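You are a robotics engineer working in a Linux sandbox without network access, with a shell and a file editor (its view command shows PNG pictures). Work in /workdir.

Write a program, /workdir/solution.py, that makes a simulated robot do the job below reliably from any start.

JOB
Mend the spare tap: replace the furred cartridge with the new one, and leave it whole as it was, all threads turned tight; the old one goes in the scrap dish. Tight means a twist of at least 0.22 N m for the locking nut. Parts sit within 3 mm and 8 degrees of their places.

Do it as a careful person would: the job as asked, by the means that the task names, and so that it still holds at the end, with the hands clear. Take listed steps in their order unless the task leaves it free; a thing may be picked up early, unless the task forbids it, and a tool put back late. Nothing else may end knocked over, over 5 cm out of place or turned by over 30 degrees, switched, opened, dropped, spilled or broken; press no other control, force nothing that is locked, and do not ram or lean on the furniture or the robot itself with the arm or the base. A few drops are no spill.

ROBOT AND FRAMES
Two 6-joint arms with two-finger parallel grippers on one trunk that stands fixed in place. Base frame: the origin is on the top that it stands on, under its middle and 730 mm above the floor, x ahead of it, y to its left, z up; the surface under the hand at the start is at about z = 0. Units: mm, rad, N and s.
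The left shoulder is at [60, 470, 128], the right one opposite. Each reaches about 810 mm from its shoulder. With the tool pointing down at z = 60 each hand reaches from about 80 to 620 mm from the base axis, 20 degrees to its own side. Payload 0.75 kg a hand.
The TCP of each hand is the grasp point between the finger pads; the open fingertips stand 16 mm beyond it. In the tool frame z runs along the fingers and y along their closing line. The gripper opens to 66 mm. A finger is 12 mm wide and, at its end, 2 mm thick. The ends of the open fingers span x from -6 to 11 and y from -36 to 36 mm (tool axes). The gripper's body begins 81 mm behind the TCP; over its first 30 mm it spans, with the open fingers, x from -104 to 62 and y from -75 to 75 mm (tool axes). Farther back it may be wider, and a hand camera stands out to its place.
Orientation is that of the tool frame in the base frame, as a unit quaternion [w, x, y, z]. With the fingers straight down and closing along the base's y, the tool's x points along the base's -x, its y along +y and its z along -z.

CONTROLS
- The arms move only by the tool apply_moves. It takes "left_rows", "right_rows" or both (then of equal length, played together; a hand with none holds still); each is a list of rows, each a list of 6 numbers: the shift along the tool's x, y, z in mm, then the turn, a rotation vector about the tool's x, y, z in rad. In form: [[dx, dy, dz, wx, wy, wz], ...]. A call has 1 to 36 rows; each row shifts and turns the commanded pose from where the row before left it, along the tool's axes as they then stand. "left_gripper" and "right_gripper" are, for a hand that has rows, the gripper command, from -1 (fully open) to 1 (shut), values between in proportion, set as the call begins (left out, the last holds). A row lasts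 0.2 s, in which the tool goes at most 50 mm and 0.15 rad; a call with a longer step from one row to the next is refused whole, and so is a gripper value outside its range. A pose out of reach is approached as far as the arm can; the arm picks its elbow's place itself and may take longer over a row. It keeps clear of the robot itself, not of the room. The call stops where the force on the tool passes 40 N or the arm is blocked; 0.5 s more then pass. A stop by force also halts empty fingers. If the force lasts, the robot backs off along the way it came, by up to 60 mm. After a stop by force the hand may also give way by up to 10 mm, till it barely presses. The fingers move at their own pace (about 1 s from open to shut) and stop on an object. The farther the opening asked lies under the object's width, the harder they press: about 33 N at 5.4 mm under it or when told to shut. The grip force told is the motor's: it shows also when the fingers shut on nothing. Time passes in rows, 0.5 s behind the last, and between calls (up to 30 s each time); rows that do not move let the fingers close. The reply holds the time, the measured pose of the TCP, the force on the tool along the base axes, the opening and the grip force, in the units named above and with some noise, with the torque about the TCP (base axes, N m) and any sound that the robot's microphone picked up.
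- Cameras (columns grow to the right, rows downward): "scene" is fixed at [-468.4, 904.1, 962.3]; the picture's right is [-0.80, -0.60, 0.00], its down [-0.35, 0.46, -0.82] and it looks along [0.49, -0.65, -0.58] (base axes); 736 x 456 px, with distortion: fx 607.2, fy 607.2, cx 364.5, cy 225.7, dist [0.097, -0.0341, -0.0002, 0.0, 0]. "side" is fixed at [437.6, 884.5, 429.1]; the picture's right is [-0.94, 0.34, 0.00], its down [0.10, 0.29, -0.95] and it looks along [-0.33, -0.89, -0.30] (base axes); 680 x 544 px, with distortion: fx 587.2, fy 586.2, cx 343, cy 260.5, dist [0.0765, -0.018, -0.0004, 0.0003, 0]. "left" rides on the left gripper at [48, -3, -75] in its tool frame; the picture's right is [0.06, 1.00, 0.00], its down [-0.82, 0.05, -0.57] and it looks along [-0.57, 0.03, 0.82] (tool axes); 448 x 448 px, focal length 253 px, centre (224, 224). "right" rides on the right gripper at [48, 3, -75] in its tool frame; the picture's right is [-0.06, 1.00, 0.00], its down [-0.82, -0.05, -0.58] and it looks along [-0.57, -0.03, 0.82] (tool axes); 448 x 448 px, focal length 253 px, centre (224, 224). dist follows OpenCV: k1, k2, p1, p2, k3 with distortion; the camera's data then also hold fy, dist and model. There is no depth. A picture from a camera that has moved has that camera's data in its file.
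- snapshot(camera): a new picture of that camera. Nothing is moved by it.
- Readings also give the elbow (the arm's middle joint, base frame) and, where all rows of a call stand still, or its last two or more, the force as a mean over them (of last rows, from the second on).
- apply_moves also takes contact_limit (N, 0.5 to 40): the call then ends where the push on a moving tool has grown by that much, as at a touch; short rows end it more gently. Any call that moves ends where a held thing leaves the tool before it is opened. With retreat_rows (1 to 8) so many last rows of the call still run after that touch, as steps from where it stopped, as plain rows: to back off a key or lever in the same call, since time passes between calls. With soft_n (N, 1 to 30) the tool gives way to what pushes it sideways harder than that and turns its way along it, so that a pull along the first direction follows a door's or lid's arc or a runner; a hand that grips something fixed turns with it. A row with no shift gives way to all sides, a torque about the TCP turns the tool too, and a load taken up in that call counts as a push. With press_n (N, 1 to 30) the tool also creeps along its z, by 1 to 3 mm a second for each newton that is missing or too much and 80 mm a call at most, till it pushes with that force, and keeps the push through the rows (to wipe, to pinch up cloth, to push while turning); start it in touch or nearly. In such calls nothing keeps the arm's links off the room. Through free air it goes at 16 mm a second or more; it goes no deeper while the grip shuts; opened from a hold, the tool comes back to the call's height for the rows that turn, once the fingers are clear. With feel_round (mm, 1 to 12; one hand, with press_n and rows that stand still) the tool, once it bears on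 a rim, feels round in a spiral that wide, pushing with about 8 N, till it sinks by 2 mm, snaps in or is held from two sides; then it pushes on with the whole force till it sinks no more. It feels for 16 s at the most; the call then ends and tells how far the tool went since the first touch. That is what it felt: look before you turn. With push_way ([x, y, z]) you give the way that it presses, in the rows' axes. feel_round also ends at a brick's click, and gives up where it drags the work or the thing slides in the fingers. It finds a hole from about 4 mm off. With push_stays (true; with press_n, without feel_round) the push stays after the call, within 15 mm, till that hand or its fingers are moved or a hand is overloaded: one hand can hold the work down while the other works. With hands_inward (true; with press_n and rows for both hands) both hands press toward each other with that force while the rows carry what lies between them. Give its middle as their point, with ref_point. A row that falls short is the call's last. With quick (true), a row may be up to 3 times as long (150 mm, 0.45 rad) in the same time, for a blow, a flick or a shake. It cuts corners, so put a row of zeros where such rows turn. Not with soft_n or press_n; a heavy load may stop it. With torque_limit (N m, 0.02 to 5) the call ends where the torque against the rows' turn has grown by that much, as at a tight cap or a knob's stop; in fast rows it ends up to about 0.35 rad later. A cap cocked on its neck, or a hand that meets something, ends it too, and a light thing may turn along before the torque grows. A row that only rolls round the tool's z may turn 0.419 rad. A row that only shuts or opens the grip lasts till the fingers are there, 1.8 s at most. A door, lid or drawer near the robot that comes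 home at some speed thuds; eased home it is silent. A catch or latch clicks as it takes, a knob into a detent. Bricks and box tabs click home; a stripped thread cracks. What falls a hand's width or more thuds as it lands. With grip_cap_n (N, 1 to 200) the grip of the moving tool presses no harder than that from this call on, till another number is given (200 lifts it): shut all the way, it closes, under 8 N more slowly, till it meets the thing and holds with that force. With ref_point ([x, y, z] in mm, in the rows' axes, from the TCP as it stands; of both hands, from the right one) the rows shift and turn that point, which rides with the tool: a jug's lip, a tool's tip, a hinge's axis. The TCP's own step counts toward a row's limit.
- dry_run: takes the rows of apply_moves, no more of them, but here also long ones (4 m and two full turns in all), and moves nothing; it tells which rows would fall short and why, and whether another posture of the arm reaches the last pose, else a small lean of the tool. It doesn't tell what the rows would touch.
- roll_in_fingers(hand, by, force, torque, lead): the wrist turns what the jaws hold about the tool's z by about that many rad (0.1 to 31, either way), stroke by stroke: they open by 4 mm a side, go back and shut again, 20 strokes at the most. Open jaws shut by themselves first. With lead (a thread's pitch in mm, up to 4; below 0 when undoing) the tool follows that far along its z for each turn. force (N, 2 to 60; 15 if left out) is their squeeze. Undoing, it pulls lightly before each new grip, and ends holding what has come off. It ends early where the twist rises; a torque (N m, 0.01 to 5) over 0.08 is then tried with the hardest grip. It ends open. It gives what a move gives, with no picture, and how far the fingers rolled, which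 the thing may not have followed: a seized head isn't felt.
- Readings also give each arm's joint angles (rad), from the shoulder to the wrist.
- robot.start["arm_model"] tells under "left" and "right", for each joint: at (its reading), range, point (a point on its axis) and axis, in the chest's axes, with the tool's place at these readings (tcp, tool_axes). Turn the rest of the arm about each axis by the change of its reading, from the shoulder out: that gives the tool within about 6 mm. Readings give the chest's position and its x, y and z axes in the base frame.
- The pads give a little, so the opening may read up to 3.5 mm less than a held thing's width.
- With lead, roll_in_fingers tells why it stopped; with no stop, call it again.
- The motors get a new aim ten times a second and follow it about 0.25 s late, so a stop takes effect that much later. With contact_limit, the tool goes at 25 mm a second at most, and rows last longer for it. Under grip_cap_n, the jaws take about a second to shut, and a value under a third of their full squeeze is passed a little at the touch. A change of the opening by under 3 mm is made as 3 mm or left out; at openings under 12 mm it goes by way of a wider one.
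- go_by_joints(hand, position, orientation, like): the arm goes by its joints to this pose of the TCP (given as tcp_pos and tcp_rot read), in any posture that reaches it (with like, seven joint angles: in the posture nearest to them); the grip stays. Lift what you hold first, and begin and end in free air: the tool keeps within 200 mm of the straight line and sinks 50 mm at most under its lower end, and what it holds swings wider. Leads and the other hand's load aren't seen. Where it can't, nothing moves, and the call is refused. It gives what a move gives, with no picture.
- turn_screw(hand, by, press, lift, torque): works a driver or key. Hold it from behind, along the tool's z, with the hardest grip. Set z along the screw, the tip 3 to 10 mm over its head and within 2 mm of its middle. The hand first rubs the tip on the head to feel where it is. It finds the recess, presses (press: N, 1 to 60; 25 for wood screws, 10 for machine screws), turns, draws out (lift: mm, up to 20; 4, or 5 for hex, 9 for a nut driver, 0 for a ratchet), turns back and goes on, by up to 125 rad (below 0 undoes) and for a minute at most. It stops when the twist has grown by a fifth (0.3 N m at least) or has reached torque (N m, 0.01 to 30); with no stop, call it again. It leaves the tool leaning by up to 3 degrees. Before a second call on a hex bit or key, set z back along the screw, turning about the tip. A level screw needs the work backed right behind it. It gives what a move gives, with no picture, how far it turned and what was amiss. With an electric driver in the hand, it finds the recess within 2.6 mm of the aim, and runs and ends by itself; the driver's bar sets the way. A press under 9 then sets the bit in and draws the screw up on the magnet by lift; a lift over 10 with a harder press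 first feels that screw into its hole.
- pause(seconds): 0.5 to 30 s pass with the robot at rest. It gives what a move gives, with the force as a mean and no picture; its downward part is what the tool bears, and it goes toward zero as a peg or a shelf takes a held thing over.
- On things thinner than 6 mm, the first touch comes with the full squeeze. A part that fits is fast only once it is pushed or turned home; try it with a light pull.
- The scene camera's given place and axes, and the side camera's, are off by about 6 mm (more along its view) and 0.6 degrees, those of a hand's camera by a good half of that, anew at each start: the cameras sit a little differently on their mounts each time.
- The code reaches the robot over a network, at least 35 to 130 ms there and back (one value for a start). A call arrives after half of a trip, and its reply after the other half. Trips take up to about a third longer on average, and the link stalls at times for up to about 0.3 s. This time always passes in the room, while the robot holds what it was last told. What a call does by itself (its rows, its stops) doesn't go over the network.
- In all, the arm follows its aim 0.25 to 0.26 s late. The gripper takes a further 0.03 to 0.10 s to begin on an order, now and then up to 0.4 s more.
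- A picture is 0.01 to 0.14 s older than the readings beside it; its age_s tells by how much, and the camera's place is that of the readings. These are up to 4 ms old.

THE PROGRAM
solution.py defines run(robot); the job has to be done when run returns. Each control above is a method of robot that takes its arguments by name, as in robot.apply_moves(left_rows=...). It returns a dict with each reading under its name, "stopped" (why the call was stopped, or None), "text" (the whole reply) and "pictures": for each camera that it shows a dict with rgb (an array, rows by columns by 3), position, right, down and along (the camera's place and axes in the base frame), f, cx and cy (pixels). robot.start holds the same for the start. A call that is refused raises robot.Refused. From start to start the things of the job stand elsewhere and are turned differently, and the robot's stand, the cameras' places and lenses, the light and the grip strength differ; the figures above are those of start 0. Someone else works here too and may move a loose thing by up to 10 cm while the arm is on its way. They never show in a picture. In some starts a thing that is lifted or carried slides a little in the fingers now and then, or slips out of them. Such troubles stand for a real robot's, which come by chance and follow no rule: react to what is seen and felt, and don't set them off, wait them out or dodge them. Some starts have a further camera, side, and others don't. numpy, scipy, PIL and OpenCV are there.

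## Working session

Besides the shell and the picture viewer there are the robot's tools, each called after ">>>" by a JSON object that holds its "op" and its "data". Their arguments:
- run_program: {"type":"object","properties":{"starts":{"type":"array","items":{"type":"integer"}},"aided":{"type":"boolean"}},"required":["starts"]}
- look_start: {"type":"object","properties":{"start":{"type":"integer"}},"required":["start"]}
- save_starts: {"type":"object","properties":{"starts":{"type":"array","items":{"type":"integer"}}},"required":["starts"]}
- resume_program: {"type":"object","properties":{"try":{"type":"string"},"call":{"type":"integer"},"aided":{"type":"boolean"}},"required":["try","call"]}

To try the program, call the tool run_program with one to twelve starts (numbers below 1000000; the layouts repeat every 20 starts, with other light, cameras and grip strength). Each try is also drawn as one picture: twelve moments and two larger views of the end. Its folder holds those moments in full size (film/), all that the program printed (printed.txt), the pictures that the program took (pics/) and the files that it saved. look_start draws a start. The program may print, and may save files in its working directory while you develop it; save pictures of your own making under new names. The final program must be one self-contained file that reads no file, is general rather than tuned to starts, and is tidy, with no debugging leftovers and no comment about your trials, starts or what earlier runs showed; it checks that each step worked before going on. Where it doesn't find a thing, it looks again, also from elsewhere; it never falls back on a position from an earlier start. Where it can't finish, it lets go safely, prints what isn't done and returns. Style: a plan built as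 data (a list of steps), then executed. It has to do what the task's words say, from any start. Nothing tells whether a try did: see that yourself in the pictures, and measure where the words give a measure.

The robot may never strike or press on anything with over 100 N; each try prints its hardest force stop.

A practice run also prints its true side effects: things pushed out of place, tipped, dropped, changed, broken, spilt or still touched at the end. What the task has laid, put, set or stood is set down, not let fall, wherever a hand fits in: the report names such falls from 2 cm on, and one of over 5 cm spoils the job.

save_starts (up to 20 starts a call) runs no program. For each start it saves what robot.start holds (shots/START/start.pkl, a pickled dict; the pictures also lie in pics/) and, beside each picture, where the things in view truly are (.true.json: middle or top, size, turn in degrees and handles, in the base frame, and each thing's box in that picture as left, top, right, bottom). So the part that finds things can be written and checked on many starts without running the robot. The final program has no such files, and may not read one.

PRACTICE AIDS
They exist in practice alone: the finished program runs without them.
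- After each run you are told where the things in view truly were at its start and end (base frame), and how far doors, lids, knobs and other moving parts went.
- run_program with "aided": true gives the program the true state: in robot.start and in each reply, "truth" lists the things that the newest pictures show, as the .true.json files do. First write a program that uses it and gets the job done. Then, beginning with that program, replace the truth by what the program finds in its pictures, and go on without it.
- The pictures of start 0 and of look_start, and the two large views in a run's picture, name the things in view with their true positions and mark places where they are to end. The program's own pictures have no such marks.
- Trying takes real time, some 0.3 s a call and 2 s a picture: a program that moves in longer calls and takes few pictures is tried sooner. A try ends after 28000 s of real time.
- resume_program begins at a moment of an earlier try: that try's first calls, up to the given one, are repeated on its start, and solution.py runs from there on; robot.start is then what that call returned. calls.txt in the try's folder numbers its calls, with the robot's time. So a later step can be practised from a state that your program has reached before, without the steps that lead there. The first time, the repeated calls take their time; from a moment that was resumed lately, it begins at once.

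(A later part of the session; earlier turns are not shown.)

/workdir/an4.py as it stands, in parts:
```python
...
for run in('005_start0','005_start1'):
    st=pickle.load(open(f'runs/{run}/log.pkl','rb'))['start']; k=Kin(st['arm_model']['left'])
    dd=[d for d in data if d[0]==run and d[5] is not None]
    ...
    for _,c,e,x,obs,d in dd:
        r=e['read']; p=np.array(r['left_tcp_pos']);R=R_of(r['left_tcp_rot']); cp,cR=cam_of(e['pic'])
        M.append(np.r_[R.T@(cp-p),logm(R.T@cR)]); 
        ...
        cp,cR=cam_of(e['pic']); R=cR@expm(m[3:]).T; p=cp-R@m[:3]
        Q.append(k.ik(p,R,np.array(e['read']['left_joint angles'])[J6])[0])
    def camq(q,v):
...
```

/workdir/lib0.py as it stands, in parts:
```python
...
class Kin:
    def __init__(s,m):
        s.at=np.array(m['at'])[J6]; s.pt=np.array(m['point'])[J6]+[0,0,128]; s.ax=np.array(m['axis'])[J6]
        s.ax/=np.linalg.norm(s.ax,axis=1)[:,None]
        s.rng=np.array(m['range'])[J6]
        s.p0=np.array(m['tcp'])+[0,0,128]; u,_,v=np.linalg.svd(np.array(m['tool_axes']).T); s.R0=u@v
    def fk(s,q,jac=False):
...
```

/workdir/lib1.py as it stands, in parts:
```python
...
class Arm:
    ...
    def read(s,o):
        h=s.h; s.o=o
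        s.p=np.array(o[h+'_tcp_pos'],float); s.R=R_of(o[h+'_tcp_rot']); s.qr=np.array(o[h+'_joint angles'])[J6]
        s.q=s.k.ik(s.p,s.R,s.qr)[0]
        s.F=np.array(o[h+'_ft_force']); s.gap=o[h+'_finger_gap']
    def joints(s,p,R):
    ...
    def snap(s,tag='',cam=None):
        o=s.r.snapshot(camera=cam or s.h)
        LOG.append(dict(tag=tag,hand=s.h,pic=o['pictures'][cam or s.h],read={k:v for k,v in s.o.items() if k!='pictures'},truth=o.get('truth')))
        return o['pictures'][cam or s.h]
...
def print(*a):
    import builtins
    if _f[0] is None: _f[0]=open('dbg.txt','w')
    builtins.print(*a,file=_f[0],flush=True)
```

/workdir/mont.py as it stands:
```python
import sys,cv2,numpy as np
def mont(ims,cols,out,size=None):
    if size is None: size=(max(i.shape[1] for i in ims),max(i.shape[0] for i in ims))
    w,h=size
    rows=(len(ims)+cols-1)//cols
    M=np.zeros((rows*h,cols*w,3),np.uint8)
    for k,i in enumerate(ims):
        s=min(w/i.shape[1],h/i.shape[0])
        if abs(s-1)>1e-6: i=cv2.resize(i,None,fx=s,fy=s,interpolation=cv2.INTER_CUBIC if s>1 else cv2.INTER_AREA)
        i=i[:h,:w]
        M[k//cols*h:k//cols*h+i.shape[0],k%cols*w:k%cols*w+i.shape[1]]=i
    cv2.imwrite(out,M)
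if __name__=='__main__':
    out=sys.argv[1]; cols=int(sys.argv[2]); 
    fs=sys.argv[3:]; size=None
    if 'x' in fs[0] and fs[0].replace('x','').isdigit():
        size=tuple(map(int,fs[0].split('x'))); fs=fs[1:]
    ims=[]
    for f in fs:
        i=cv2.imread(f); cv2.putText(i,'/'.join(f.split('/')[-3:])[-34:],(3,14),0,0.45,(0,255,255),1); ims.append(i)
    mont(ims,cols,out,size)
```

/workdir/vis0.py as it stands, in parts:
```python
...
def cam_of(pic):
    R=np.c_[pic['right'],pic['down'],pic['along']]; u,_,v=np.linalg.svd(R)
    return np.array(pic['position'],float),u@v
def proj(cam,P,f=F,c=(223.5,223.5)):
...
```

```bash
cd /workdir
cat > core.py <<'E'
import numpy as np, cv2, pickle
from scipy.spatial.transform import Rotation
from scipy.ndimage import gaussian_filter1d
np.set_printoptions(precision=1,suppress=True,linewidth=220)
UP=np.array([0.,0,1]); DOWN=np.diag([-1.,1,-1]); JOINTS=[0,1,3,4,5,6]
_f=[None]; LOG=[]
def dbg(*a):
    if _f[0] is None: _f[0]=open('dbg.txt','w')
    print(*a,file=_f[0],flush=True)
def expm(v): return cv2.Rodrigues(np.asarray(v,float))[0]
def logm(R): return Rotation.from_matrix(R).as_rotvec()
def rot_z(a): return expm([0,0,a])
def down(yaw): return rot_z(yaw)@DOWN
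def ortho(M):
    u,_,v=np.linalg.svd(M); return u@v
norm=np.linalg.norm
rad=np.radians; deg=np.degrees
class Trouble(Exception): pass
class Chain:
    def __init__(s,m,chest):
        s.at=np.array(m['at'])[JOINTS]; s.pt=np.array(m['point'])[JOINTS]+chest; s.ax=np.array(m['axis'])[JOINTS]
        s.ax/=norm(s.ax,axis=1)[:,None]
        s.range=np.array(m['range'])[JOINTS]
        s.p0=np.array(m['tcp'])+chest; s.R0=ortho(np.array(m['tool_axes']).T)
    def fk(s,q,jac=False):
        R=np.eye(3);t=np.zeros(3);A=[];P=[]
        for j in range(6):
            a=R@s.ax[j];p=R@s.pt[j]+t;A.append(a);P.append(p)
            M=expm(a*(q[j]-s.at[j])); R=M@R; t=M@(t-p)+p
        p=R@s.p0+t; Rt=R@s.R0
        if not jac: return p,Rt
        A=np.array(A)
        return p,Rt,np.vstack([np.cross(A,p-np.array(P)).T,A.T])
    def ik(s,p,R,q):
        q=np.array(q,float)
        for i in range(60):
            pp,RR,J=s.fk(q,True)
            e=np.r_[p-pp,logm(R@RR.T)*200]; J[3:]*=200
            if norm(e)<2e-3: break
            d=np.linalg.solve(J.T@J+np.eye(6),J.T@e); q+=d*min(1,0.3/np.abs(d).max())
            q[2]=max(q[2],0.02)
        return q,norm(e)
class Cam:
    def __init__(s,p,R,f,c): s.p,s.R,s.f,s.c=p,R,f,np.array(c,float)
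    def project(s,P):
        d=(np.asarray(P,float)-s.p)@s.R
        return d[...,:2]/np.maximum(d[...,2:],1)*s.f+s.c
    def ray(s,uv):
        uv=np.asarray(uv,float); return np.concatenate([(uv-s.c)/s.f,np.ones(uv.shape[:-1]+(1,))],-1)@s.R.T
    def on_level(s,uv,z):
        d=s.ray(uv); return s.p+d*((z-s.p[2])/d[...,2:])
class Shot: pass
class Arm:
    SAG=np.array([0,-18,-7,0,1,0])*1e-3
    BAND=np.array([3.5,16,7.5,1,3.5,2])*1e-3
    def __init__(s,robot,h):
        s.robot=robot; s.name=h; st=robot.start
        if 'arm_model' not in st: st=pickle.load(open('/workdir/resume.pkl','rb'))['start']
        s.chain=Chain(st['arm_model'][h],np.array([0,0,np.round(st['chest position'][2])]))
        s.cal=np.zeros(15)
        s.read(robot.start)
        pic=st['pictures'][h]; p,R=s.chain.p0,s.chain.R0
        s.mount=(R.T@(pic['position']-p),R.T@ortho(np.c_[pic['right'],pic['down'],pic['along']]))
        s.fr=np.c_[s.SAG,s.BAND]; s.cov=np.array([np.diag([(0.5*b+1e-3)**2,(0.25*b+.5e-3)**2]) for b in s.BAND])
        s.aim=s.chain.fk(s.q+s.SAG*0)
    def read(s,o):
        h=s.name; s.o=o
        w,x,y,z=o[h+'_tcp_rot']
        s.q=s.chain.ik(np.array(o[h+'_tcp_pos'],float),Rotation.from_quat([x,y,z,w]).as_matrix(),np.array(o[h+'_joint angles'])[JOINTS])[0]
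        s.force=np.array(o[h+'_ft_force']); s.gap=o[h+'_finger_gap']
    def pose_at(s,q,cal=None):
        cal=s.cal if cal is None else cal
        p,R=s.chain.fk(q+cal[:6]); return p+cal[12:15],R
    @property
    def p(s): return s.pose_at(s.q)[0]
    @property
    def R(s): return s.pose_at(s.q)[1]
    @property
    def yaw(s):
        R=s.R; return np.arctan2(-R[0,1],R[1,1])
    def solve(s,p,R,near=None):
        q,e=s.chain.ik(np.array(p,float)-s.cal[12:15],R,(s.q if near is None else near)+s.cal[:6]); q=q-s.cal[:6]
        ok=e<0.1 and (q>s.chain.range[:,0]+0.03).all() and (q<s.chain.range[:,1]-0.03).all()
        return q,ok
    def cam_at(s,shot,cal=None):
        cal=s.cal if cal is None else cal
        p,R=s.pose_at(shot.q,cal)
        return Cam(p+R@(s.mount[0]+cal[6:9]),R@expm(cal[9:12])@s.mount[1],shot.f,shot.c)
    def jump(s,p,R):
        q,ok=s.solve(p,R)
        s.aim=s.chain.fk(q+s.fr[:,0]); x,y,z,w=Rotation.from_matrix(s.aim[1]).as_quat()
        s.read(s.robot.go_by_joints(hand=s.name,position=list(s.aim[0]),orientation=[w,x,y,z],like=list(np.insert(q,2,0))))
    def resync(s):
        p,R,J=s.chain.fk(s.q,True)
        s.aim=s.chain.fk(s.q+s.fr[:,0])
    def play(s,qs,grip=None,**k):
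        rows=[];p,R=s.aim
        for q in qs:
            pp,RR=s.chain.fk(q)
            rows.append([float(v) for v in np.r_[R.T@(pp-p),logm(R.T@RR)]]); p,R=pp,RR
        if grip is not None: k[s.name+'_gripper']=grip
        o=s.robot.apply_moves(**{s.name+'_rows':rows},**k)
        s.aim=p,R; s.read(o)
        if o['stopped']: dbg('STOP',o['stopped']); s.resync()
        return o
    def rows(s,rows,grip=None,**k):
        if grip is not None: k[s.name+'_gripper']=grip
        o=s.robot.apply_moves(**{s.name+'_rows':[[float(v) for v in r] for r in rows]},**k); s.read(o)
        p,R=s.aim
        for r in rows: p=p+R@np.array(r[:3]); R=R@expm(r[3:])
        s.aim=p,R
        return o
    def step(s,p,R,speed=25,**k):
        p=np.array(p,float); p0,R0=s.pose_at(s.q); rv=logm(R@R0.T)
        n=int(max(1,np.ceil(norm(p-p0)/speed),np.ceil(norm(rv)/0.11)))
        fr=list(np.arange(1,n+1)/n)
        if norm(p-p0)/n>8: fr=fr[:-1]+[1-0.4/n,1-0.12/n,1]
        qs=[s.q]
        for f in fr:
            q,ok=s.solve(p0+f*(p-p0),expm(rv*f)@R0,qs[-1]); qs.append(q)
            if not ok: raise Trouble('out of reach %s %s'%(p,q))
        dead=np.array([.6,.6,.8,2,1.5,2])*1e-3
        at=qs[0].copy(); sg=np.zeros(6); aims=[]
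        for q in qs[1:]:
            m=np.abs(q-at)>dead; sg[m]=np.sign(q-at)[m]; at[m]=q[m]
            aims.append(q+s.fr[:,0]+sg*s.fr[:,1])
        o=s.play(aims+[aims[-1]]*2+[qs[-1]+s.fr[:,0]],**k)
        far=np.abs(qs[-1]-qs[0])[1:3].sum()
        for j in range(6):
            s.cov[j]+=np.diag([(1.3*far*s.BAND[j])**2+(.3e-3)**2,(.1e-3)**2])
            if sg[j] and not o['stopped'] and s.learn:
                H=np.array([1,sg[j]]); K=s.cov[j]@H/(H@s.cov[j]@H+(1.2e-3)**2)
                s.fr[j]+=K*(aims[-1][j]-s.q[j]-H@s.fr[j]); s.cov[j]-=np.outer(K,H@s.cov[j])
        return o
    learn=True
    def go(s,p,R,tol=0.7,tries=5,speed=25,**k):
        for i in range(tries):
            o=s.step(p,R,speed,**k)
            e=np.array(p)-s.p; a=deg(logm(R@s.R.T))
            if norm(e)<tol and norm(a)<0.5*tol or o['stopped']: break
        dbg(s.name[0],'t',o['time'],'n',i+1,'to',np.array(p),'e',e,a,'sag',s.fr[:,0]*1e3,'F',s.force,'gap',s.gap)
        return o
    def grip(s,v,**k):
        o=s.rows([[0]*6]*2,grip=v,**k); dbg('grip',v,'gap',s.gap,o[s.name+'_grip_force'],'p',s.p,'F',s.force); return o
    def look(s,tag=''):
        o=s.robot.snapshot(camera=s.name); pic=o['pictures'][s.name]
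        sh=Shot(); sh.rgb=pic['rgb']; sh.f=pic['f']; sh.c=(pic['cx']-.5,pic['cy']-.5); sh.arm=s
        R=ortho(np.c_[pic['right'],pic['down'],pic['along']])@s.mount[1].T
        sh.q=s.chain.ik(pic['position']-R@s.mount[0],R,s.q)[0]; sh.gap=s.gap; sh.truth=o.get('truth')
        LOG.append(dict(tag=tag,hand=s.name,rgb=sh.rgb,q=sh.q,f=sh.f,c=sh.c,gap=s.gap,truth=sh.truth,cal=s.cal.copy(),cam=vars(s.cam_at(sh)),pose=s.pose_at(sh.q)))
        return sh
def sample(img,uv):
    return cv2.remap(img,uv[...,0].astype(np.float32),uv[...,1].astype(np.float32),cv2.INTER_LINEAR,borderMode=cv2.BORDER_REPLICATE)
SLATE=np.array([-60.2,60.0,-75,85,15,28.]); BOARD=np.array([-125,125,-310,310,0,13.5])
DOTS=np.array([[-5.2,6,185],[1.9,6,185]])
def placed(place,P): return np.asarray(P,float)@rot_z(place[2]).T+[place[0],place[1],0]
def outline(boxes,eye):
    A=[];B=[];N=[]
    for (x0,x1,y0,y1,z0,z1),place in boxes:
        a=placed(place,[(x0,y0,0),(x1,y0,0),(x1,y1,0),(x0,y1,0)]); b=np.roll(a,-1,0)
        n=np.array([(0,-1,0),(1,0,0),(0,1,0),(-1,0,0)])@rot_z(place[2]).T
        z=np.where(np.sum((eye-a)*n,1)>0,z0,z1)[:,None]*UP
        A.append(a+z);B.append(b+z);N.append(n)
    return np.vstack(A),np.vstack(B),np.vstack(N)
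def find_edges(rgb,cam,boxes,rng):
    im=rgb.astype(np.float32); obs=[]
    s=np.arange(-rng-5,rng+5.01,0.5)
    for li,(a,b,n) in enumerate(zip(*outline(boxes,cam.p))):
        slate=li<4
        L=norm(b-a); t=np.arange(5,L-4,3 if slate else 6)/L
        P=a+t[:,None]*(b-a); P=P[(P-cam.p)@cam.R[:,2]>30]
        uv=cam.project(P); ok=(uv>3).all(1)&(uv<len(rgb)-4).all(1); P,uv=P[ok],uv[ok]
        if not len(P): continue
        tg=cam.project(P+(b-a)/L)-uv; tg/=norm(tg,axis=1)[:,None]
        nn=np.c_[tg[:,1],-tg[:,0]]; nn*=np.sign(np.sum((cam.project(P+n)-uv)*nn,1))[:,None]*(1 if slate else -1)
        pr=np.mean([sample(im,uv[:,None]+s[None,:,None]*nn[:,None]+k*tg[:,None]) for k in(-1.5,-.5,.5,1.5)],0)
        gr=gaussian_filter1d(pr[...,0]-pr[...,1],2.0,axis=1,order=1)
        sm=gaussian_filter1d(pr,2,axis=1)+3
        rg=np.log(sm[...,0]/sm[...,1]); gb=np.log(sm[...,1]/sm[...,2])
        wood=(rg>0.13)&(rg<0.6)&(gb>0.08)
        other=(rg<0.03)&(rg>-0.35)&((gb<0.1)&(sm[...,1]<190) if slate else sm[...,1]>70)
        val=np.roll(wood,-7,1)&np.roll(other,7,1); val[:,:10]=False; val[:,-10:]=False
        sc=np.where(val,gr,0); i=np.clip(sc.argmax(1),1,len(s)-2); r=np.arange(len(i))
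        ok=(sc[r,i]>1.0)&(gr[r,i]>=gr[r,i-1])&(gr[r,i]>=gr[r,i+1]); r,i=r[ok],i[ok]
        d=s[i]+0.25*(gr[r,i-1]-gr[r,i+1])/(gr[r,i-1]-2*gr[r,i]+gr[r,i+1]-1e-9)
        obs+=[(li,*p) for p in uv[r]+d[:,None]*nn[r]]
    return np.array(obs).reshape(-1,3)
def edge_misses(cam,boxes,obs):
    A,B,_=outline(boxes,cam.p)
    n=np.cross(A-cam.p,B-cam.p)@cam.R; n/=norm(n[:,:2],axis=1)[:,None]; n=n[obs[:,0].astype(int)]
    return np.sum(n[:,:2]*(obs[:,1:]-cam.c),1)+n[:,2]*cam.f
def find_dots(rgb,near,reach=35):
    im=cv2.GaussianBlur(rgb.astype(np.float32),(0,0),0.7); out=[]
    R,G,B=im[...,0],im[...,1],im[...,2]
    for w,th in((R-np.maximum(G,B),60),(B-np.maximum(R,G),35)):
        n,lab,st,ce=cv2.connectedComponentsWithStats((w>th).astype(np.uint8))
        c=[k for k in range(1,n) if 10<st[k,4]<450 and st[k,4]>0.55*st[k,2]*st[k,3] and norm(ce[k]-near)<reach]
        if not c: return None
        k=min(c,key=lambda k:norm(ce[k]-near))
        m=cv2.dilate((lab==k).astype(np.uint8),np.ones((5,5)))>0; ww=np.clip(w-0.3*w[m].max(),0,None)*m
        yy,xx=np.nonzero(m); out.append([np.average(xx,weights=ww[m]),np.average(yy,weights=ww[m])])
    return np.array(out)
def robust_fit(misses,x,mean,sigma,scale,rounds=6):
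    x=x.copy()
    for _ in range(rounds):
        r,w0=misses(x); J=np.array([(misses(x+1e-3*sigma*e)[0]-r)/1e-3 for e in np.eye(len(x))]).T
        d=np.zeros(len(x))
        for _ in range(6):
            w=w0/(1+((r+J@d)/scale)**2)/scale**2
            d=-np.linalg.solve(J.T@(J*w[:,None])+np.eye(len(x)),J.T@(w*r)+(x-mean)/sigma)
        x+=d*sigma
        if np.abs(J@d).max(initial=0)<0.05: break
    return x
CAL_SIGMA=np.array([.015,.01,.01,.05,.03,.03]+[3.]*3+[.006]*3+[4.,4,2])
class Survey:
    def __init__(s,arms,tap,board):
        s.arms=arms; s.tap=np.array(tap,float); s.board=np.array(board,float); s.shots=[]
        s.first=np.r_[s.tap,s.board]
    def boxes(s,tap=None,board=None): return [(SLATE,s.tap if tap is None else tap),(BOARD,s.board if board is None else board)]
    def add(s,sh,ranges=(8,3),dots=False):
        s.shots.append(sh); sh.dots=None
        for rng in ranges:
            cam=sh.arm.cam_at(sh)
            sh.edges=find_edges(sh.rgb,cam,s.boxes(),rng)
            if dots: sh.dots=find_dots(sh.rgb,cam.project(placed(s.tap,DOTS.mean(0))))
            s.fit(sh.arm,max(0.3,rng/10))
        cam=sh.arm.cam_at(sh); r=edge_misses(cam,s.boxes(),sh.edges)
        dbg('survey',len(r),'med %.2f'%np.median(abs(r)),None if sh.dots is None else (cam.project(placed(s.tap,DOTS))-sh.dots).ravel(),'dq',deg(sh.arm.cal[:6]),'cam',sh.arm.cal[6:9],deg(sh.arm.cal[9:12]),'sh',sh.arm.cal[12:],'tap',s.tap*[1,1,57.3],s.board*[1,1,57.3])
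    def fit(s,arm,scale):
        shots=[sh for sh in s.shots if sh.arm is arm]
        def misses(x):
            r=[];w=[]
            for sh in shots:
                cam=arm.cam_at(sh,x[:15]); r.append(edge_misses(cam,s.boxes(s.tap,x[15:18]),sh.edges)); w.append(np.full(len(sh.edges),0.1))
                if sh.dots is not None: r.append((cam.project(placed(s.tap,DOTS))-sh.dots).ravel()); w.append(np.full(4,1.))
            return np.concatenate(r),np.concatenate(w)
        x=robust_fit(misses,np.r_[arm.cal,s.board],np.r_[np.zeros(15),s.first[3:]],np.r_[CAL_SIGMA,.3,.3,.001],scale)
        arm.cal=x[:15]; s.board=x[15:]
def truth(o,name):
    T=o.truth if isinstance(o,Shot) else o['truth']
    for t in T if isinstance(T,list) else T['things']:
        if t['name']==name and 'centre' in t: return t
def tell(o,*names):
    T=o.truth if isinstance(o,Shot) else o['truth']
    for t in T if isinstance(T,list) else T['things']:
        if t['name'] not in('tap board','spare tap leaflet','scrap dish'): dbg('    ',{k:v for k,v in t.items() if k!='box'})
def dump(robot): pickle.dump(dict(start=robot.start,log=LOG),open('log.pkl','wb'))
def brief(o,h):
    dbg('   >>',' | '.join(l for l in o['text'].split('\n') if not l.startswith(('chest','right_' if h=='left' else 'left_',h+'_elbow',h+'_tcp_rot'))))
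E
cat > solution.py <<'E'
import sys; sys.path.insert(0,'/workdir')
from core import *
def run(robot):
  try:
    L=Arm(robot,'left');R=Arm(robot,'right')
    c=np.array(truth(robot.start,'dome cover')['centre']); c[2]=0
    R.jump([230,-350,300.],DOWN)
    L.jump(c+[0,40,280],DOWN)
    S=Survey([L,R],[c[0],c[1],0],[c[0]+50,c[1]+10,0])
    for i,(d,yaw,pit) in enumerate([((0,0,270),0,0),((0,0,270),70,0),((50,60,260),0,20),((-30,60,240),-45,-10),((0,0,270),-100,0),((0,0,220),-90,0)]):
        L.go(c+d,rot_z(rad(yaw))@expm([0,rad(pit),0])@DOWN,tol=3); S.add(L.look('cal'),(30,15,6,3) if i<2 else (10,3),dots=True)
    for i in range(3):
        L.read(robot.pause(seconds=0.5)); sh=L.look(); dbg(L.p,L.pose_at(sh.q)[0])
    Rr=down(rad(-90))
    L.go(c+[0,0,215],Rr); L.go(c+[0,0,181],Rr,speed=10); L.look('lever open')
    o=L.grip(1); brief(o,'left'); tell(L.look('lever shut'))
    for z in (184,188,194,200,215):
        o=L.go(c+[0,0,z],Rr,speed=3,tries=1); brief(o,'left')
    tell(L.look('lever up')); robot.snapshot(camera='side')
    L.go(c+[0,0,230],Rr); P=c+[120,200,0]
    L.go(P+[0,0,230],Rr,tol=3); L.go(P+[0,0,50],Rr); L.look('over board')
    for z in (42,38,36,34,32):
        o=L.go(P+[0,0,z],Rr,speed=3,tries=1)
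    tell(L.look('on board')); o=L.grip(-1); brief(o,'left')
    L.go(P+[0,0,100],Rr,tol=3); tell(L.look('lever down'))
    L.go(P+[0,0,230],Rr,tol=3)
    L.go(c+[0,0,220],down(0)); tell(L.look('dome'))
    L.go(c+[0,0,190],down(0)); L.look('dome'); robot.snapshot(camera='side')
    L.go(c+[0,0,150],down(0),speed=10); L.look('dome')
    pickle.dump(dict(start=robot.start,cal=L.cal,fr=L.fr,aim=L.aim,c=c),open('/workdir/resume.pkl','wb'))
    dbg('calls',robot._n)
    o=L.grip(1); brief(o,'left')
    o=robot.roll_in_fingers(hand='left',by=-12,force=30,lead=-2); L.read(o); brief(o,'left'); dbg(L.p); tell(L.look('rolled'))
  finally: dump(robot)
E
```

```text
(no output)
```

>>> {"op": "run_program", "data": {"starts": [0], "aided": true}}

```text
start 0: the program ran to its end; ended at 160 s after 71 calls; force stops 0; side effects: none; picture: runs/006_start0/film.png
truly, at the start (base frame, mm): new cartridge middle [201.0, -84.0, 46.0], turned -9.0 degrees; dome cover middle [145.0, 45.0, 140.0], turned -90.0 degrees; tap lever middle [145.0, 79.0, 173.0], turned -90.0 degrees; scrap dish top [110.0, -175.0, 19.0], turned -8.0 degrees; tap body middle [145.0, 71.0, 73.0], turned -90.0 degrees; tap board middle [195.0, 55.0, 8.0], turned -90.0 degrees; spare tap leaflet middle [462.0, 232.0, 133.0], turned -92.0 degrees; scrap dish middle [110.0, -175.0, 26.0], turned -8.0 degrees
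truly, at the end (base frame, mm): new cartridge middle [201.0, -84.0, 46.0], turned -8.0 degrees; locking nut middle [145.0, 45.0, 137.0], turned -90.0 degrees; dome cover middle [146.0, 45.0, 140.0], turned -27.0 degrees; tap lever middle [269.0, 278.0, 27.0], turned -90.0 degrees; furred cartridge middle [144.0, 45.0, 142.0], turned -90.0 degrees; scrap dish top [110.0, -175.0, 19.0], turned -8.0 degrees; tap body middle [145.0, 71.0, 73.0], turned -90.0 degrees; tap board middle [195.0, 55.0, 8.0], turned -90.0 degrees; scrap dish middle [110.0, -175.0, 26.0], turned -8.0 degrees; spare tap leaflet middle [462.0, 232.0, 133.0], turned -92.0 degrees
```

```bash
cd /workdir; cut -c1-520 runs/006_start0/dbg.txt | grep -v "new cart\|'tap body"; cat > show.py <<'E'
import sys,pickle,cv2,numpy as np
from mont import mont
run=sys.argv[1]; D=pickle.load(open(run+'/log.pkl','rb'))['log']
idx=eval(sys.argv[2]) if len(sys.argv)>2 else range(len(D))
cols=int(sys.argv[3]) if len(sys.argv)>3 else 4
crop=eval(sys.argv[4]) if len(sys.argv)>4 else (0,448,0,320)
sc=float(sys.argv[5]) if len(sys.argv)>5 else 1
ims=[]
for i in idx:
    e=D[i]; im=e['rgb'][crop[2]:crop[3],crop[0]:crop[1],::-1].copy()
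    im=cv2.resize(im,None,fx=sc,fy=sc,interpolation=cv2.INTER_CUBIC)
    cv2.putText(im,f"{i%len(D)} {e['tag']}",(3,14),0,0.5,(0,255,255),1); ims.append(im)
mont(ims,cols,'v/a.png')
E
python3 show.py runs/006_start0 'range(9,19)' 4
```

```text
l t 5.3 n 1 to [145.  45. 270.] e [ 0.  -0.1  0.9] [-0.2  0.1 -0. ] sag [ -0.9 -19.4  -7.5   0.    0.1  -0.4] F [ 1.  -1.1  0.4] gap 66.0
survey 243 med 0.15 [-0.  0.  0. -0.] dq [-0.3  0.1  0.3  2.5 -0.6 -1.5] cam [-0.6  2.7  2.3] [0.1 0.1 0. ] sh [ 1.1  4.7 -1.1] tap [145.  45.   0.] [195.2  55.    0. ]
l t 9.1 n 1 to [145.  45. 270.] e [0.5 0.4 0.3] [0.1 0.2 0.1] sag [ -1.9 -18.6  -8.8   1.4   1.7  -0.1] F [ 0.6 -6.8  4.1] gap 66.0
survey 308 med 0.13 [ 0. -0. -0. -0.] dq [-0.2  0.   0.3  2.8 -0.5 -1.3] cam [-3.7  1.9  2.6] [ 0.1 -0.3  0. ] sh [ 0.1  5.5 -1.2] tap [145.  45.   0.] [195.2  55.    0. ]
l t 13.0 n 1 to [195. 105. 260.] e [-0.1 -1.2 -1.4] [ 0.1  0.  -0.1] sag [ -0.8 -13.9 -10.8   1.    1.3  -0.5] F [-6.7 10.9 -9.3] gap 66.0
survey 242 med 0.19 [ 0.  -0.1  0.   0. ] dq [-1.1 -0.2  0.3  3.2 -0.2 -2. ] cam [-2.8  2.4  5.2] [ 0.1 -0.4  0.1] sh [-2.9  2.7 -0. ] tap [145.  45.   0.] [195.1  55.1  -0. ]
l t 16.6 n 1 to [115. 105. 240.] e [-0.1  0.8  0.3] [ 0.1 -0.  -0.2] sag [ -0.6 -15.9  -9.5   0.9   2.2  -2.9] F [-0.8  0.8 -2.9] gap 66.0
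survey 224 med 0.17 [-1.1 -1.7 -1.  -1.6] dq [-1.2 -0.2  0.3  3.2 -0.3 -2.2] cam [-2.8  2.   4.7] [ 0.  -0.4  0.1] sh [-4.2  2.6 -0.2] tap [145.  45.   0.] [195.1  55.1  -0. ]
l t 20.4 n 1 to [145.  45. 270.] e [ 0.3  0.3 -0. ] [-0.3 -0.   0.2] sag [ -1.6 -21.2  -1.8   1.3  -4.7  -0.6] F [ 0.4 -5.6  3.3] gap 66.0
survey 218 med 0.24 [-0.2 -0.1 -0.1 -0. ] dq [-0.6 -0.4  0.6  3.  -0.4 -1.6] cam [-3.2  1.3  4.7] [-0.  -0.3  0.1] sh [-1.3  3.  -0.4] tap [145.  45.   0.] [195.1  55.1  -0. ]
l t 22.6 n 1 to [145.  45. 220.] e [0.1 1.  1. ] [ 0.  -0.  -0.1] sag [ -1.8 -23.3  -1.    1.   -3.4  -1.7] F [  2.3 -10.5   5.6] gap 66.0
survey 206 med 0.22 [-0.2 -0.1 -0.  -0. ] dq [-0.9 -0.2  0.2  3.  -0.1 -1.9] cam [-3.2  1.7  4.5] [ 0.  -0.3  0.1] sh [-3.4  2.6 -0.9] tap [145.  45.   0.] [195.1  55.   -0. ]
[145.5  43.7 218.9] [146.4  43.8 219. ]
[145.5  43.8 218.8] [146.4  43.8 219. ]
[145.4  43.9 218.8] [146.4  43.9 218.9]
l t 29.5 n 2 to [145.  45. 215.] e [-0.2 -0.2  0. ] [-0.1 -0.1 -0. ] sag [ -0.7 -23.3  -1.3   1.   -3.8  -1.7] F [-0.4 -1.8 -0.3] gap 66.0
l t 36.2 n 4 to [145.  45. 181.] e [ 0.4 -0.1  0. ] [-0.1 -0.1  0.2] sag [  0.2 -20.4  -8.1   1.    0.3  -1.7] F [ 1.9 -8.4  3.2] gap 66.0
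grip 1 gap 40.8 33.6 p [143.1  45.  180.9] F [-0.3 -1.5  0. ]
   >> time: 38.2 | left_tcp_pos: [149.9, 42.3, 181.5] | left_ft_force: [-0.3, -1.5, 0.0] | left_mean force: [0.19, -3.41, 0.83] | left_moment: [0.12, 0.2, -0.09] | left_finger_gap: 40.8 | left_grip_force: 33.6 | left_joint angles: [1.388, 0.272, 0.0, 1.363, -0.051, 1.508, -0.175] | left joints allow a turn about the tool's z of: [2.793, -3.142]
     {'name': 'dome cover', 'centre': [145.0, 45.0, 140.0], 'size': [51.0, 51.0, 42.0], 'yaw': -90.0, 'tilt': 0, 'foot_top_z': [119.0, 161.0]}
     {'name': 'tap lever', 'centre': [145.0, 79.0, 173.0], 'size': [109.0, 42.0, 24.0], 'yaw': -90.0, 'tilt': 0, 'foot_top_z': [161.0, 185.0]}
l t 40.0 n 1 to [145.  45. 184.] e [1.5 0.2 0.3] [ 0.  -0.   0.1] sag [ -0.6 -20.4  -8.5   0.7   0.6  -2. ] F [-1.   0.4 -3.6] gap 40.8
   >> time: 40.0 | left_tcp_pos: [150.3, 42.1, 184.3] | left_ft_force: [-1.0, 0.4, -3.6] | left_moment: [-0.26, -0.01, 0.02] | left_finger_gap: 40.8 | left_grip_force: 33.4 | left_joint angles: [1.386, 0.272, 0.0, 1.356, -0.051, 1.517, -0.171] | left joints allow a turn about the tool's z of: [2.793, -3.142] | heard: pop
l t 41.6 n 1 to [145.  45. 188.] e [ 1.7 -0.5  1.3] [-0.1 -0.2  0.2] sag [ -1.1 -20.4  -9.7   0.7   0.9  -2. ] F [-2.   7.  -7.7] gap 40.8
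   >> time: 41.6 | left_tcp_pos: [150.2, 42.8, 187.3] | left_ft_force: [-2.0, 7.0, -7.7] | left_moment: [-0.33, -0.04, -0.02] | left_finger_gap: 40.8 | left_grip_force: 33.1 | left_joint angles: [1.386, 0.272, 0.0, 1.346, -0.051, 1.529, -0.173] | left joints allow a turn about the tool's z of: [2.793, -3.142]
l t 43.5 n 1 to [145.  45. 194.] e [-0.7 -0.   0. ] [ 0.  -0.  -0.1] sag [ -0.6 -20.4  -9.7   0.4   1.   -2. ] F [ 0.4 -0.1 -2.7] gap 40.8
   >> time: 43.5 | left_tcp_pos: [152.6, 42.4, 194.6] | left_ft_force: [0.4, -0.1, -2.7] | left_moment: [-0.16, 0.09, -0.01] | left_finger_gap: 40.8 | left_grip_force: 33.0 | left_joint angles: [1.381, 0.272, 0.0, 1.321, -0.051, 1.552, -0.173] | left joints allow a turn about the tool's z of: [2.793, -3.142]
l t 45.3 n 1 to [145.  45. 200.] e [-0.1 -0.4  1.1] [-0.2  0.  -0. ] sag [ -0.7 -20.4 -10.1   0.4   0.8  -2. ] F [-2.3 11.2 -7.9] gap 40.8
   >> time: 45.3 | left_tcp_pos: [152.0, 42.8, 199.6] | left_ft_force: [-2.3, 11.2, -7.9] | left_moment: [-0.36, 0.06, 0.0] | left_finger_gap: 40.8 | left_grip_force: 32.7 | left_joint angles: [1.382, 0.272, 0.0, 1.306, -0.054, 1.569, -0.171] | left joints allow a turn about the tool's z of: [2.793, -3.142]
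l t 47.7 n 1 to [145.  45. 215.] e [-0.6  0.3  0.4] [ 0.1  0.  -0. ] sag [ -0.7 -20.4 -10.5   0.4   1.5  -2. ] F [ 0.9 -3.7  0.4] gap 40.8
   >> time: 47.7 | left_tcp_pos: [152.4, 42.1, 215.3] | left_ft_force: [0.9, -3.7, 0.4] | left_moment: [0.28, 0.08, 0.02] | left_finger_gap: 40.8 | left_grip_force: 32.7 | left_joint angles: [1.382, 0.272, 0.0, 1.253, -0.054, 1.616, -0.173] | left joints allow a turn about the tool's z of: [2.793, -3.142]
     {'name': 'dome cover', 'centre': [145.0, 45.0, 140.0], 'size': [51.0, 51.0, 42.0], 'yaw': -90.0, 'tilt': 0, 'foot_top_z': [119.0, 161.0]}
     {'name': 'tap lever', 'centre': [147.0, 78.0, 207.0], 'size': [109.0, 42.0, 24.0], 'yaw': -90.0, 'tilt': 0, 'foot_top_z': [194.0, 219.0]}
l t 49.8 n 1 to [145.  45. 230.] e [-0.1  0.6  0.3] [-0.1 -0.1 -0. ] sag [ -0.4 -22.8  -9.1   0.4   1.1  -2. ] F [ 0.7 -8.9  4.2] gap 40.8
l t 56.4 n 3 to [265. 245. 230.] e [ 0.7  0.6 -0.5] [-0.1  0.1 -0.2] sag [  2.1 -14.1 -11.   -1.6   4.1   1.5] F [ 4.7 -4.7  3. ] gap 40.8
l t 62.7 n 3 to [265. 245.  50.] e [ 0.1  0.3 -0.5] [ 0.   0.1 -0.1] sag [ -0.6 -15.2  -7.   -1.1   1.5   1. ] F [-0.2  0.1 -2.4] gap 40.8
l t 64.7 n 1 to [265. 245.  42.] e [ 0.9 -0.2  1.2] [-0.1  0.  -0.1] sag [ -1.4 -15.6  -8.3  -1.1   2.9  -1.6] F [ 3.2 -3.3 -1.5] gap 40.8
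l t 66.1 n 1 to [265. 245.  38.] e [ 0.9 -0.4  0.8] [-0.3 -0.1 -0.1] sag [ -2.1 -16.3  -8.4  -0.1   2.3  -3.6] F [-2.1  2.8 -4.2] gap 40.8
l t 67.5 n 1 to [265. 245.  36.] e [ 0.5 -0.2 -0.1] [-0.1 -0.1  0. ] sag [ -2.3 -16.3  -8.3   0.1   1.5  -3.7] F [-0.6  0.8 -2.8] gap 40.8
l t 69.0 n 1 to [265. 245.  34.] e [ 0.4  0.  -0.8] [0.2 0.3 0. ] sag [ -2.7 -15.   -9.2   0.1   2.3  -3.7] F [-5.7  5.2 -3.8] gap 40.8
l t 70.4 n 1 to [265. 245.  32.] e [-0.5  0.1 -2.1] [0.3 0.2 0.2] sag [ -2.4 -13.2  -9.2   0.1   2.   -2.3] F [-2.5  2.6  1.2] gap 40.8
     {'name': 'dome cover', 'centre': [145.0, 45.0, 140.0], 'size': [51.0, 51.0, 42.0], 'yaw': -90.0, 'tilt': 0, 'foot_top_z': [119.0, 161.0]}
     {'name': 'tap lever', 'centre': [269.0, 278.0, 27.0], 'size': [109.0, 42.0, 24.0], 'yaw': -90.0, 'tilt': 0, 'foot_top_z': [15.0, 39.0]}
     {'name': 'furred cartridge', 'centre': [144.0, 45.0, 142.0], 'size': [30.0, 33.0, 62.0], 'yaw': -90.0, 'tilt': 0, 'foot_top_z': [111.0, 173.0]}
grip -1 gap 65.8 0.1 p [265.6 244.8  34.2] F [-3.5  1.3  1. ]
   >> time: 71.9 | left_tcp_pos: [271.9, 243.6, 35.0] | left_ft_force: [-3.5, 1.3, 1.0] | left_mean force: [-2.22, 1.09, 1.03] | left_moment: [0.24, 0.15, 0.0] | left_finger_gap: 65.8 | left_grip_force: 0.1 | left_joint angles: [0.845, 0.059, 0.0, 2.196, -0.052, 0.885, -0.716] | left joints allow a turn about the tool's z of: [2.269, -3.665]
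l t 74.1 n 1 to [265. 245. 100.] e [-0.7 -0.2 -1.2] [0.  0.1 0.1] sag [ -1.4 -11.7  -7.2   0.1   0.4  -0.5] F [-3.5  2.6 -4.7] gap 65.8
     {'name': 'dome cover', 'centre': [145.0, 45.0, 140.0], 'size': [51.0, 51.0, 42.0], 'yaw': -90.0, 'tilt': 0, 'foot_top_z': [119.0, 161.0]}
     {'name': 'tap lever', 'centre': [269.0, 278.0, 27.0], 'size': [109.0, 42.0, 24.0], 'yaw': -90.0, 'tilt': 0, 'foot_top_z': [15.0, 39.0]}
     {'name': 'furred cartridge', 'centre': [144.0, 45.0, 142.0], 'size': [30.0, 33.0, 62.0], 'yaw': -90.0, 'tilt': 0, 'foot_top_z': [111.0, 173.0]}
l t 77.0 n 1 to [265. 245. 230.] e [ 1.5 -0.4 -0.8] [ 0.1  0.1 -0. ] sag [ -3.   -6.  -10.1   0.1   0.3  -1.9] F [-0.3 -2.4  2. ] gap 65.8
l t 85.9 n 4 to [145.  45. 220.] e [ 0.3 -0.   0.2] [-0.  -0.1  0. ] sag [ -0.8 -21.9  -7.5   1.    0.3  -0.5] F [ 1.2 -6.4  1. ] gap 65.8
     {'name': 'locking nut', 'centre': [145.0, 45.0, 137.0], 'size': [44.0, 44.0, 28.0], 'yaw': -90.0, 'tilt': 0, 'foot_top_z': [123.0, 150.0]}
     {'name': 'dome cover', 'centre': [145.0, 45.0, 140.0], 'size': [51.0, 51.0, 42.0], 'yaw': -90.0, 'tilt': 0, 'foot_top_z': [119.0, 161.0]}
     {'name': 'tap lever', 'centre': [269.0, 278.0, 27.0], 'size': [109.0, 42.0, 24.0], 'yaw': -90.0, 'tilt': 0, 'foot_top_z': [15.0, 39.0]}
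     {'name': 'furred cartridge', 'centre': [144.0, 45.0, 142.0], 'size': [30.0, 33.0, 62.0], 'yaw': -90.0, 'tilt': 0, 'foot_top_z': [111.0, 173.0]}
l t 93.8 n 5 to [145.  45. 190.] e [ 0.1 -0.3  0.2] [-0.  -0.1 -0.1] sag [ -0.4 -19.7  -6.7   0.4  -0.6  -0.5] F [-0.1  2.5 -1.9] gap 65.8
l t 96.5 n 1 to [145.  45. 150.] e [0.3 0.1 0.1] [-0.  -0.1 -0.1] sag [ -0.5 -20.2  -6.4   0.4  -0.7  -0.5] F [  1.2 -10.5   2.4] gap 65.8
calls 69
grip 1 gap 49.6 32.5 p [144.6  45.4 149.8] F [ 0.8 -8.4  1.4]
   >> time: 98.6 | left_tcp_pos: [151.3, 42.7, 150.4] | left_ft_force: [0.8, -8.4, 1.4] | left_mean force: [0.68, -7.44, 1.29] | left_moment: [0.24, -0.03, 0.03] | left_finger_gap: 49.6 | left_grip_force: 32.5 | left_joint angles: [1.384, 0.286, 0.0, 1.45, -0.051, 1.41, 1.398] | left joints allow a turn about the tool's z of: [4.363, -1.571] | heard: pop
   >> time: 160.2 | left_tcp_pos: [154.9, 40.4, 129.6] | left_ft_force: [-0.9, -0.8, 3.9] | left_mean force: [-0.97, 0.31, 3.03] | left_moment: [0.05, 0.07, 0.01] | left_finger_gap: 65.6 | left_grip_force: 0.0 | left_joint angles: [1.368, 0.311, 0.0, 1.482, -0.035, 1.354, 3.056] | heard: snap | fingers rolled: -1.728 | strokes: 3
[148.3  43.  129.2]
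     {'name': 'locking nut', 'centre': [145.0, 45.0, 137.0], 'size': [44.0, 44.0, 28.0], 'yaw': -90.0, 'tilt': 0, 'foot_top_z': [123.0, 150.0]}
     {'name': 'dome cover', 'centre': [146.0, 45.0, 140.0], 'size': [51.0, 51.0, 42.0], 'yaw': -27.0, 'tilt': 0, 'foot_top_z': [119.0, 161.0]}
     {'name': 'tap lever', 'centre': [269.0, 278.0, 27.0], 'size': [109.0, 42.0, 24.0], 'yaw': -90.0, 'tilt': 0, 'foot_top_z': [15.0, 39.0]}
     {'name': 'furred cartridge', 'centre': [144.0, 45.0, 142.0], 'size': [30.0, 33.0, 62.0], 'yaw': -90.0, 'tilt': 0, 'foot_top_z': [111.0, 173.0]}
```

View /workdir/v/a.png

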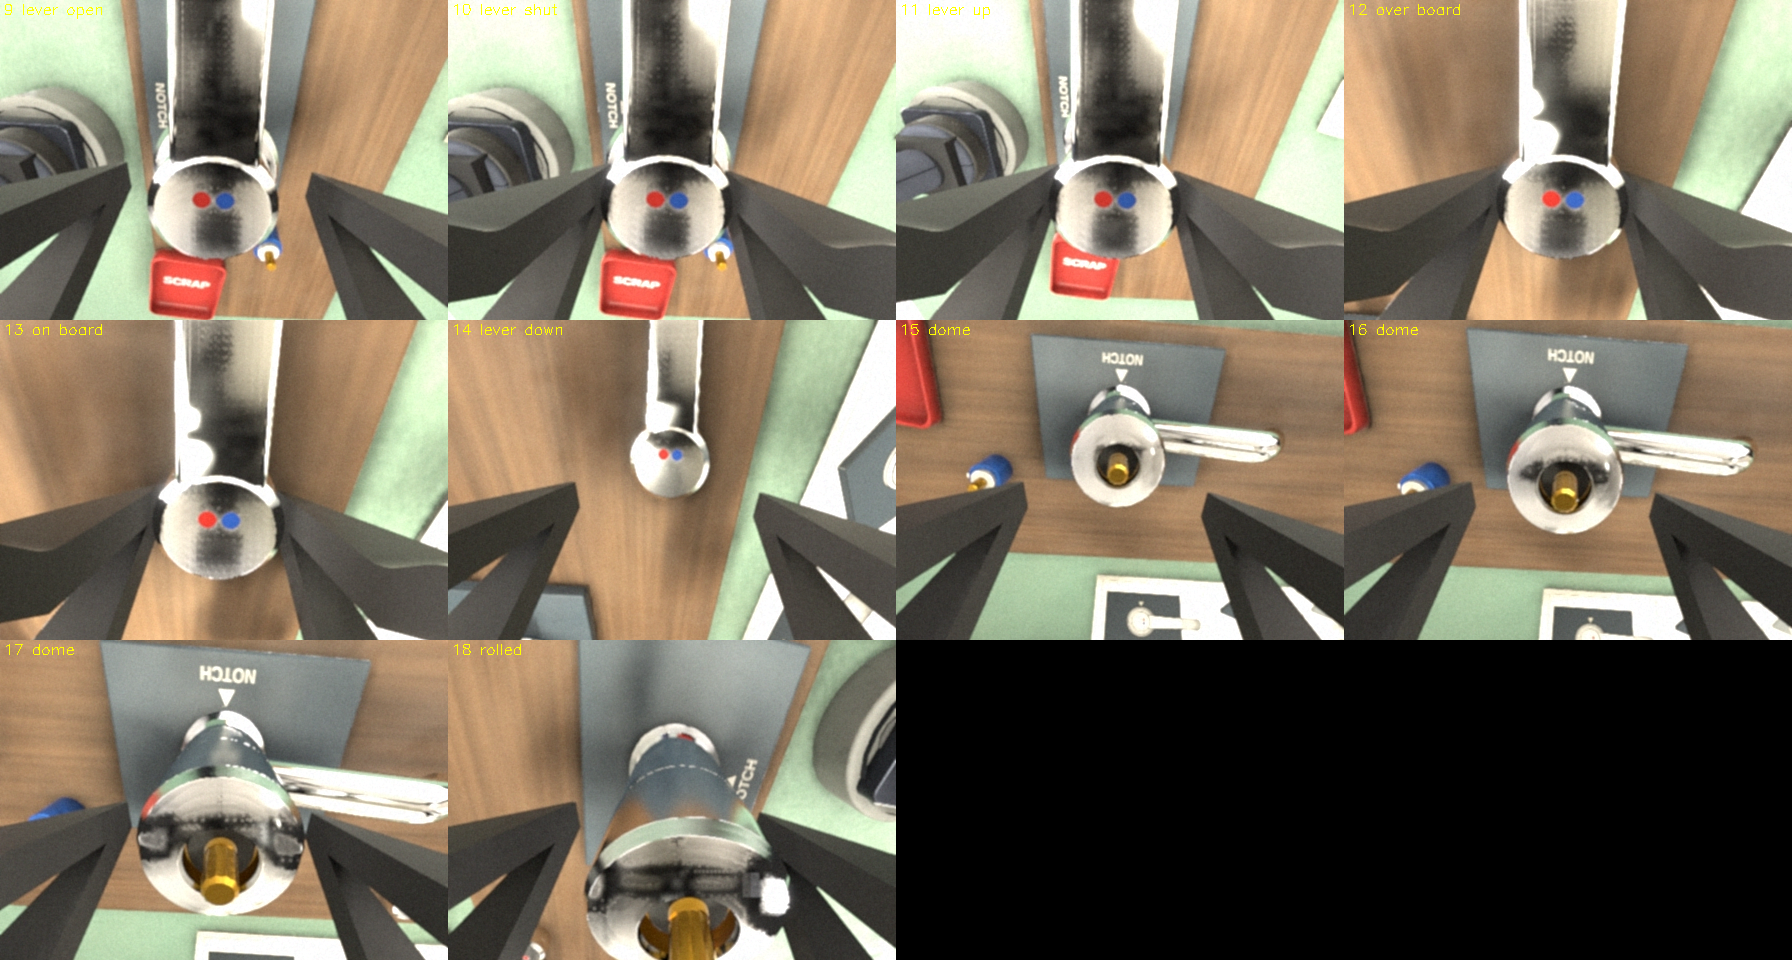

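```bash
cd /workdir; cat > an5.py <<'E'
from core import *
np.set_printoptions(precision=2,suppress=True,linewidth=200)
for h in('left','right'):
    M=[];M2=[]
    for s in range(20):
        st=pickle.load(open(f'shots/{s}/start.pkl','rb')); ch=Chain(st['arm_model'][h],np.array([0,0,128])); pic=st['pictures'][h]
        Rc=ortho(np.c_[pic['right'],pic['down'],pic['along']])
        M.append(np.r_[ch.R0.T@(pic['position']-ch.p0),1e3*logm(ch.R0.T@Rc),ch.p0-st[h+'_tcp_pos'],pic['f']])
    M=np.array(M); print(h,M.mean(0),M.std(0))
D=pickle.load(open('runs/005_start0/log.pkl','rb')); ch=Chain(D['start']['arm_model']['left'],np.array([0,0,128]))
for e in D['log']:
    r=e['read'];pic=e['pic']; w,x,y,z=r['left_tcp_rot']; R=Rotation.from_quat([x,y,z,w]).as_matrix(); p=np.array(r['left_tcp_pos']); qr=np.array(r['left_joint angles'])[JOINTS]
    Rc=ortho(np.c_[pic['right'],pic['down'],pic['along']]); 
    print(R.T@(pic['position']-p),1e3*logm(R.T@Rc),(ch.ik(p,R,qr)[0]-qr)*1e3, qr/(2*np.pi/4096)%1)
E
python3 an5.py
```

```text
left [  48.11   -2.75  -74.73 -489.96 -461.96 1459.41    0.06   -0.06   -0.03  252.9 ] [0.37 0.55 0.13 0.94 1.05 0.88 0.1  0.12 0.11 0.  ]
right [  47.81    2.85  -74.7  -468.8  -498.22 1574.24   -0.03   -0.11    0.    252.9 ] [0.34 0.44 0.14 1.01 1.07 0.89 0.14 0.12 0.09 0.  ]
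[ 47.85  -3.65 -74.88] [-492.24 -462.74 1459.71] [-0.3  -1.41  2.92 -0.05 -2.25  0.97] [0.71 0.14 0.54 0.   0.68 0.4 ]
[ 47.74  -3.6  -74.82] [-491.86 -463.8  1458.18] [-0.15 -0.12 -0.01 -0.09 -0.01 -0.77] [0.4  0.54 1.   0.3  0.34 0.1 ]
[ 47.38  -3.22 -74.59] [-492.05 -460.67 1459.48] [ 0.29 -0.04  0.07  0.74 -1.1  -0.39] [0.71 0.19 0.44 0.7  0.64 0.32]
[ 47.21  -2.66 -74.34] [-493.   -460.75 1458.5 ] [ 0.13  0.99 -1.42  0.14  1.71 -0.66] [0.71 0.19 0.44 0.7  0.64 0.53]
[ 48.4   -3.25 -74.69] [-488.57 -464.27 1459.85] [ 0.27  0.16 -0.43 -0.6   0.13  1.14] [0.4  0.49 0.09 0.3  0.64 0.45]
[ 48.44  -3.27 -74.71] [-488.52 -462.74 1459.2 ] [-0.63  0.82 -1.17  0.41 -0.55  1.32] [0.71 0.19 0.09 0.   0.59 0.46]
[ 47.74  -3.5  -74.8 ] [-491.46 -462.47 1458.6 ] [-0.31 -0.56  0.5  -1.22 -0.79 -0.1 ] [0.36 0.19 0.44 0.   0.64 0.4 ]
[ 47.8   -2.29 -74.84] [-489.16 -460.36 1459.05] [ 0.5  -0.45  0.78 -0.94 -2.55 -0.62] [0.71 0.54 0.09 0.7  0.64 0.99]
[ 47.1   -2.16 -74.64] [-492.04 -461.01 1460.44] [ 0.5  -0.54  0.08  0.08  0.74  2.12] [0.71 0.75 0.23 0.7  0.94 0.97]
[ 47.97  -2.17 -74.4 ] [-490.46 -458.46 1459.72] [-0.85 -0.02 -1.38  1.17  2.04  0.63] [0.71 0.44 0.84 0.7  0.33 0.43]
[ 47.12  -2.44 -74.7 ] [-491.8  -460.38 1460.48] [-0.89 -0.99 -0.87  0.36 -0.53  0.1 ] [0.71 0.05 0.58 0.   0.2  0.58]
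[ 47.41  -3.36 -74.99] [-490.87 -462.88 1459.77] [-0.21 -0.53  0.98 -0.84 -1.88  1.35] [0.71 0.44 0.23 0.3  0.94 0.71]
[ 48.42  -3.03 -74.63] [-487.54 -462.66 1458.88] [-0.07  0.69 -1.2  -0.74  1.39 -0.31] [0.71 0.44 0.58 0.   0.63 0.76]
[ 47.77  -3.43 -74.73] [-491.05 -463.74 1459.26] [ 0.1   0.04 -0.54 -0.14  1.26  1.05] [0.97 0.29 0.4  1.   0.27 0.3 ]
[ 47.69  -3.52 -74.86] [-491.55 -461.75 1458.24] [ 0.8  -0.66  0.62 -1.21 -1.88 -1.49] [0.87 0.75 0.43 0.04 0.38 0.73]
[ 47.46  -2.38 -74.82] [-491.61 -460.14 1460.76] [ 0.52 -0.44  0.63  1.86 -1.1   2.09] [0.97 0.09 0.29 0.5  0.53 0.5 ]
[ 47.1   -2.43 -74.8 ] [-492.71 -460.26 1460.2 ] [ 0.65  1.1  -0.16 -0.27  1.2   1.54] [0.08 0.41 0.04 0.   0.52 0.95]
[ 47.75  -3.4  -75.  ] [-493.3  -464.24 1458.99] [-0.62 -0.64  0.73  0.71 -1.16 -1.19] [0.71 0.54 0.09 0.3  0.29 0.71]
```

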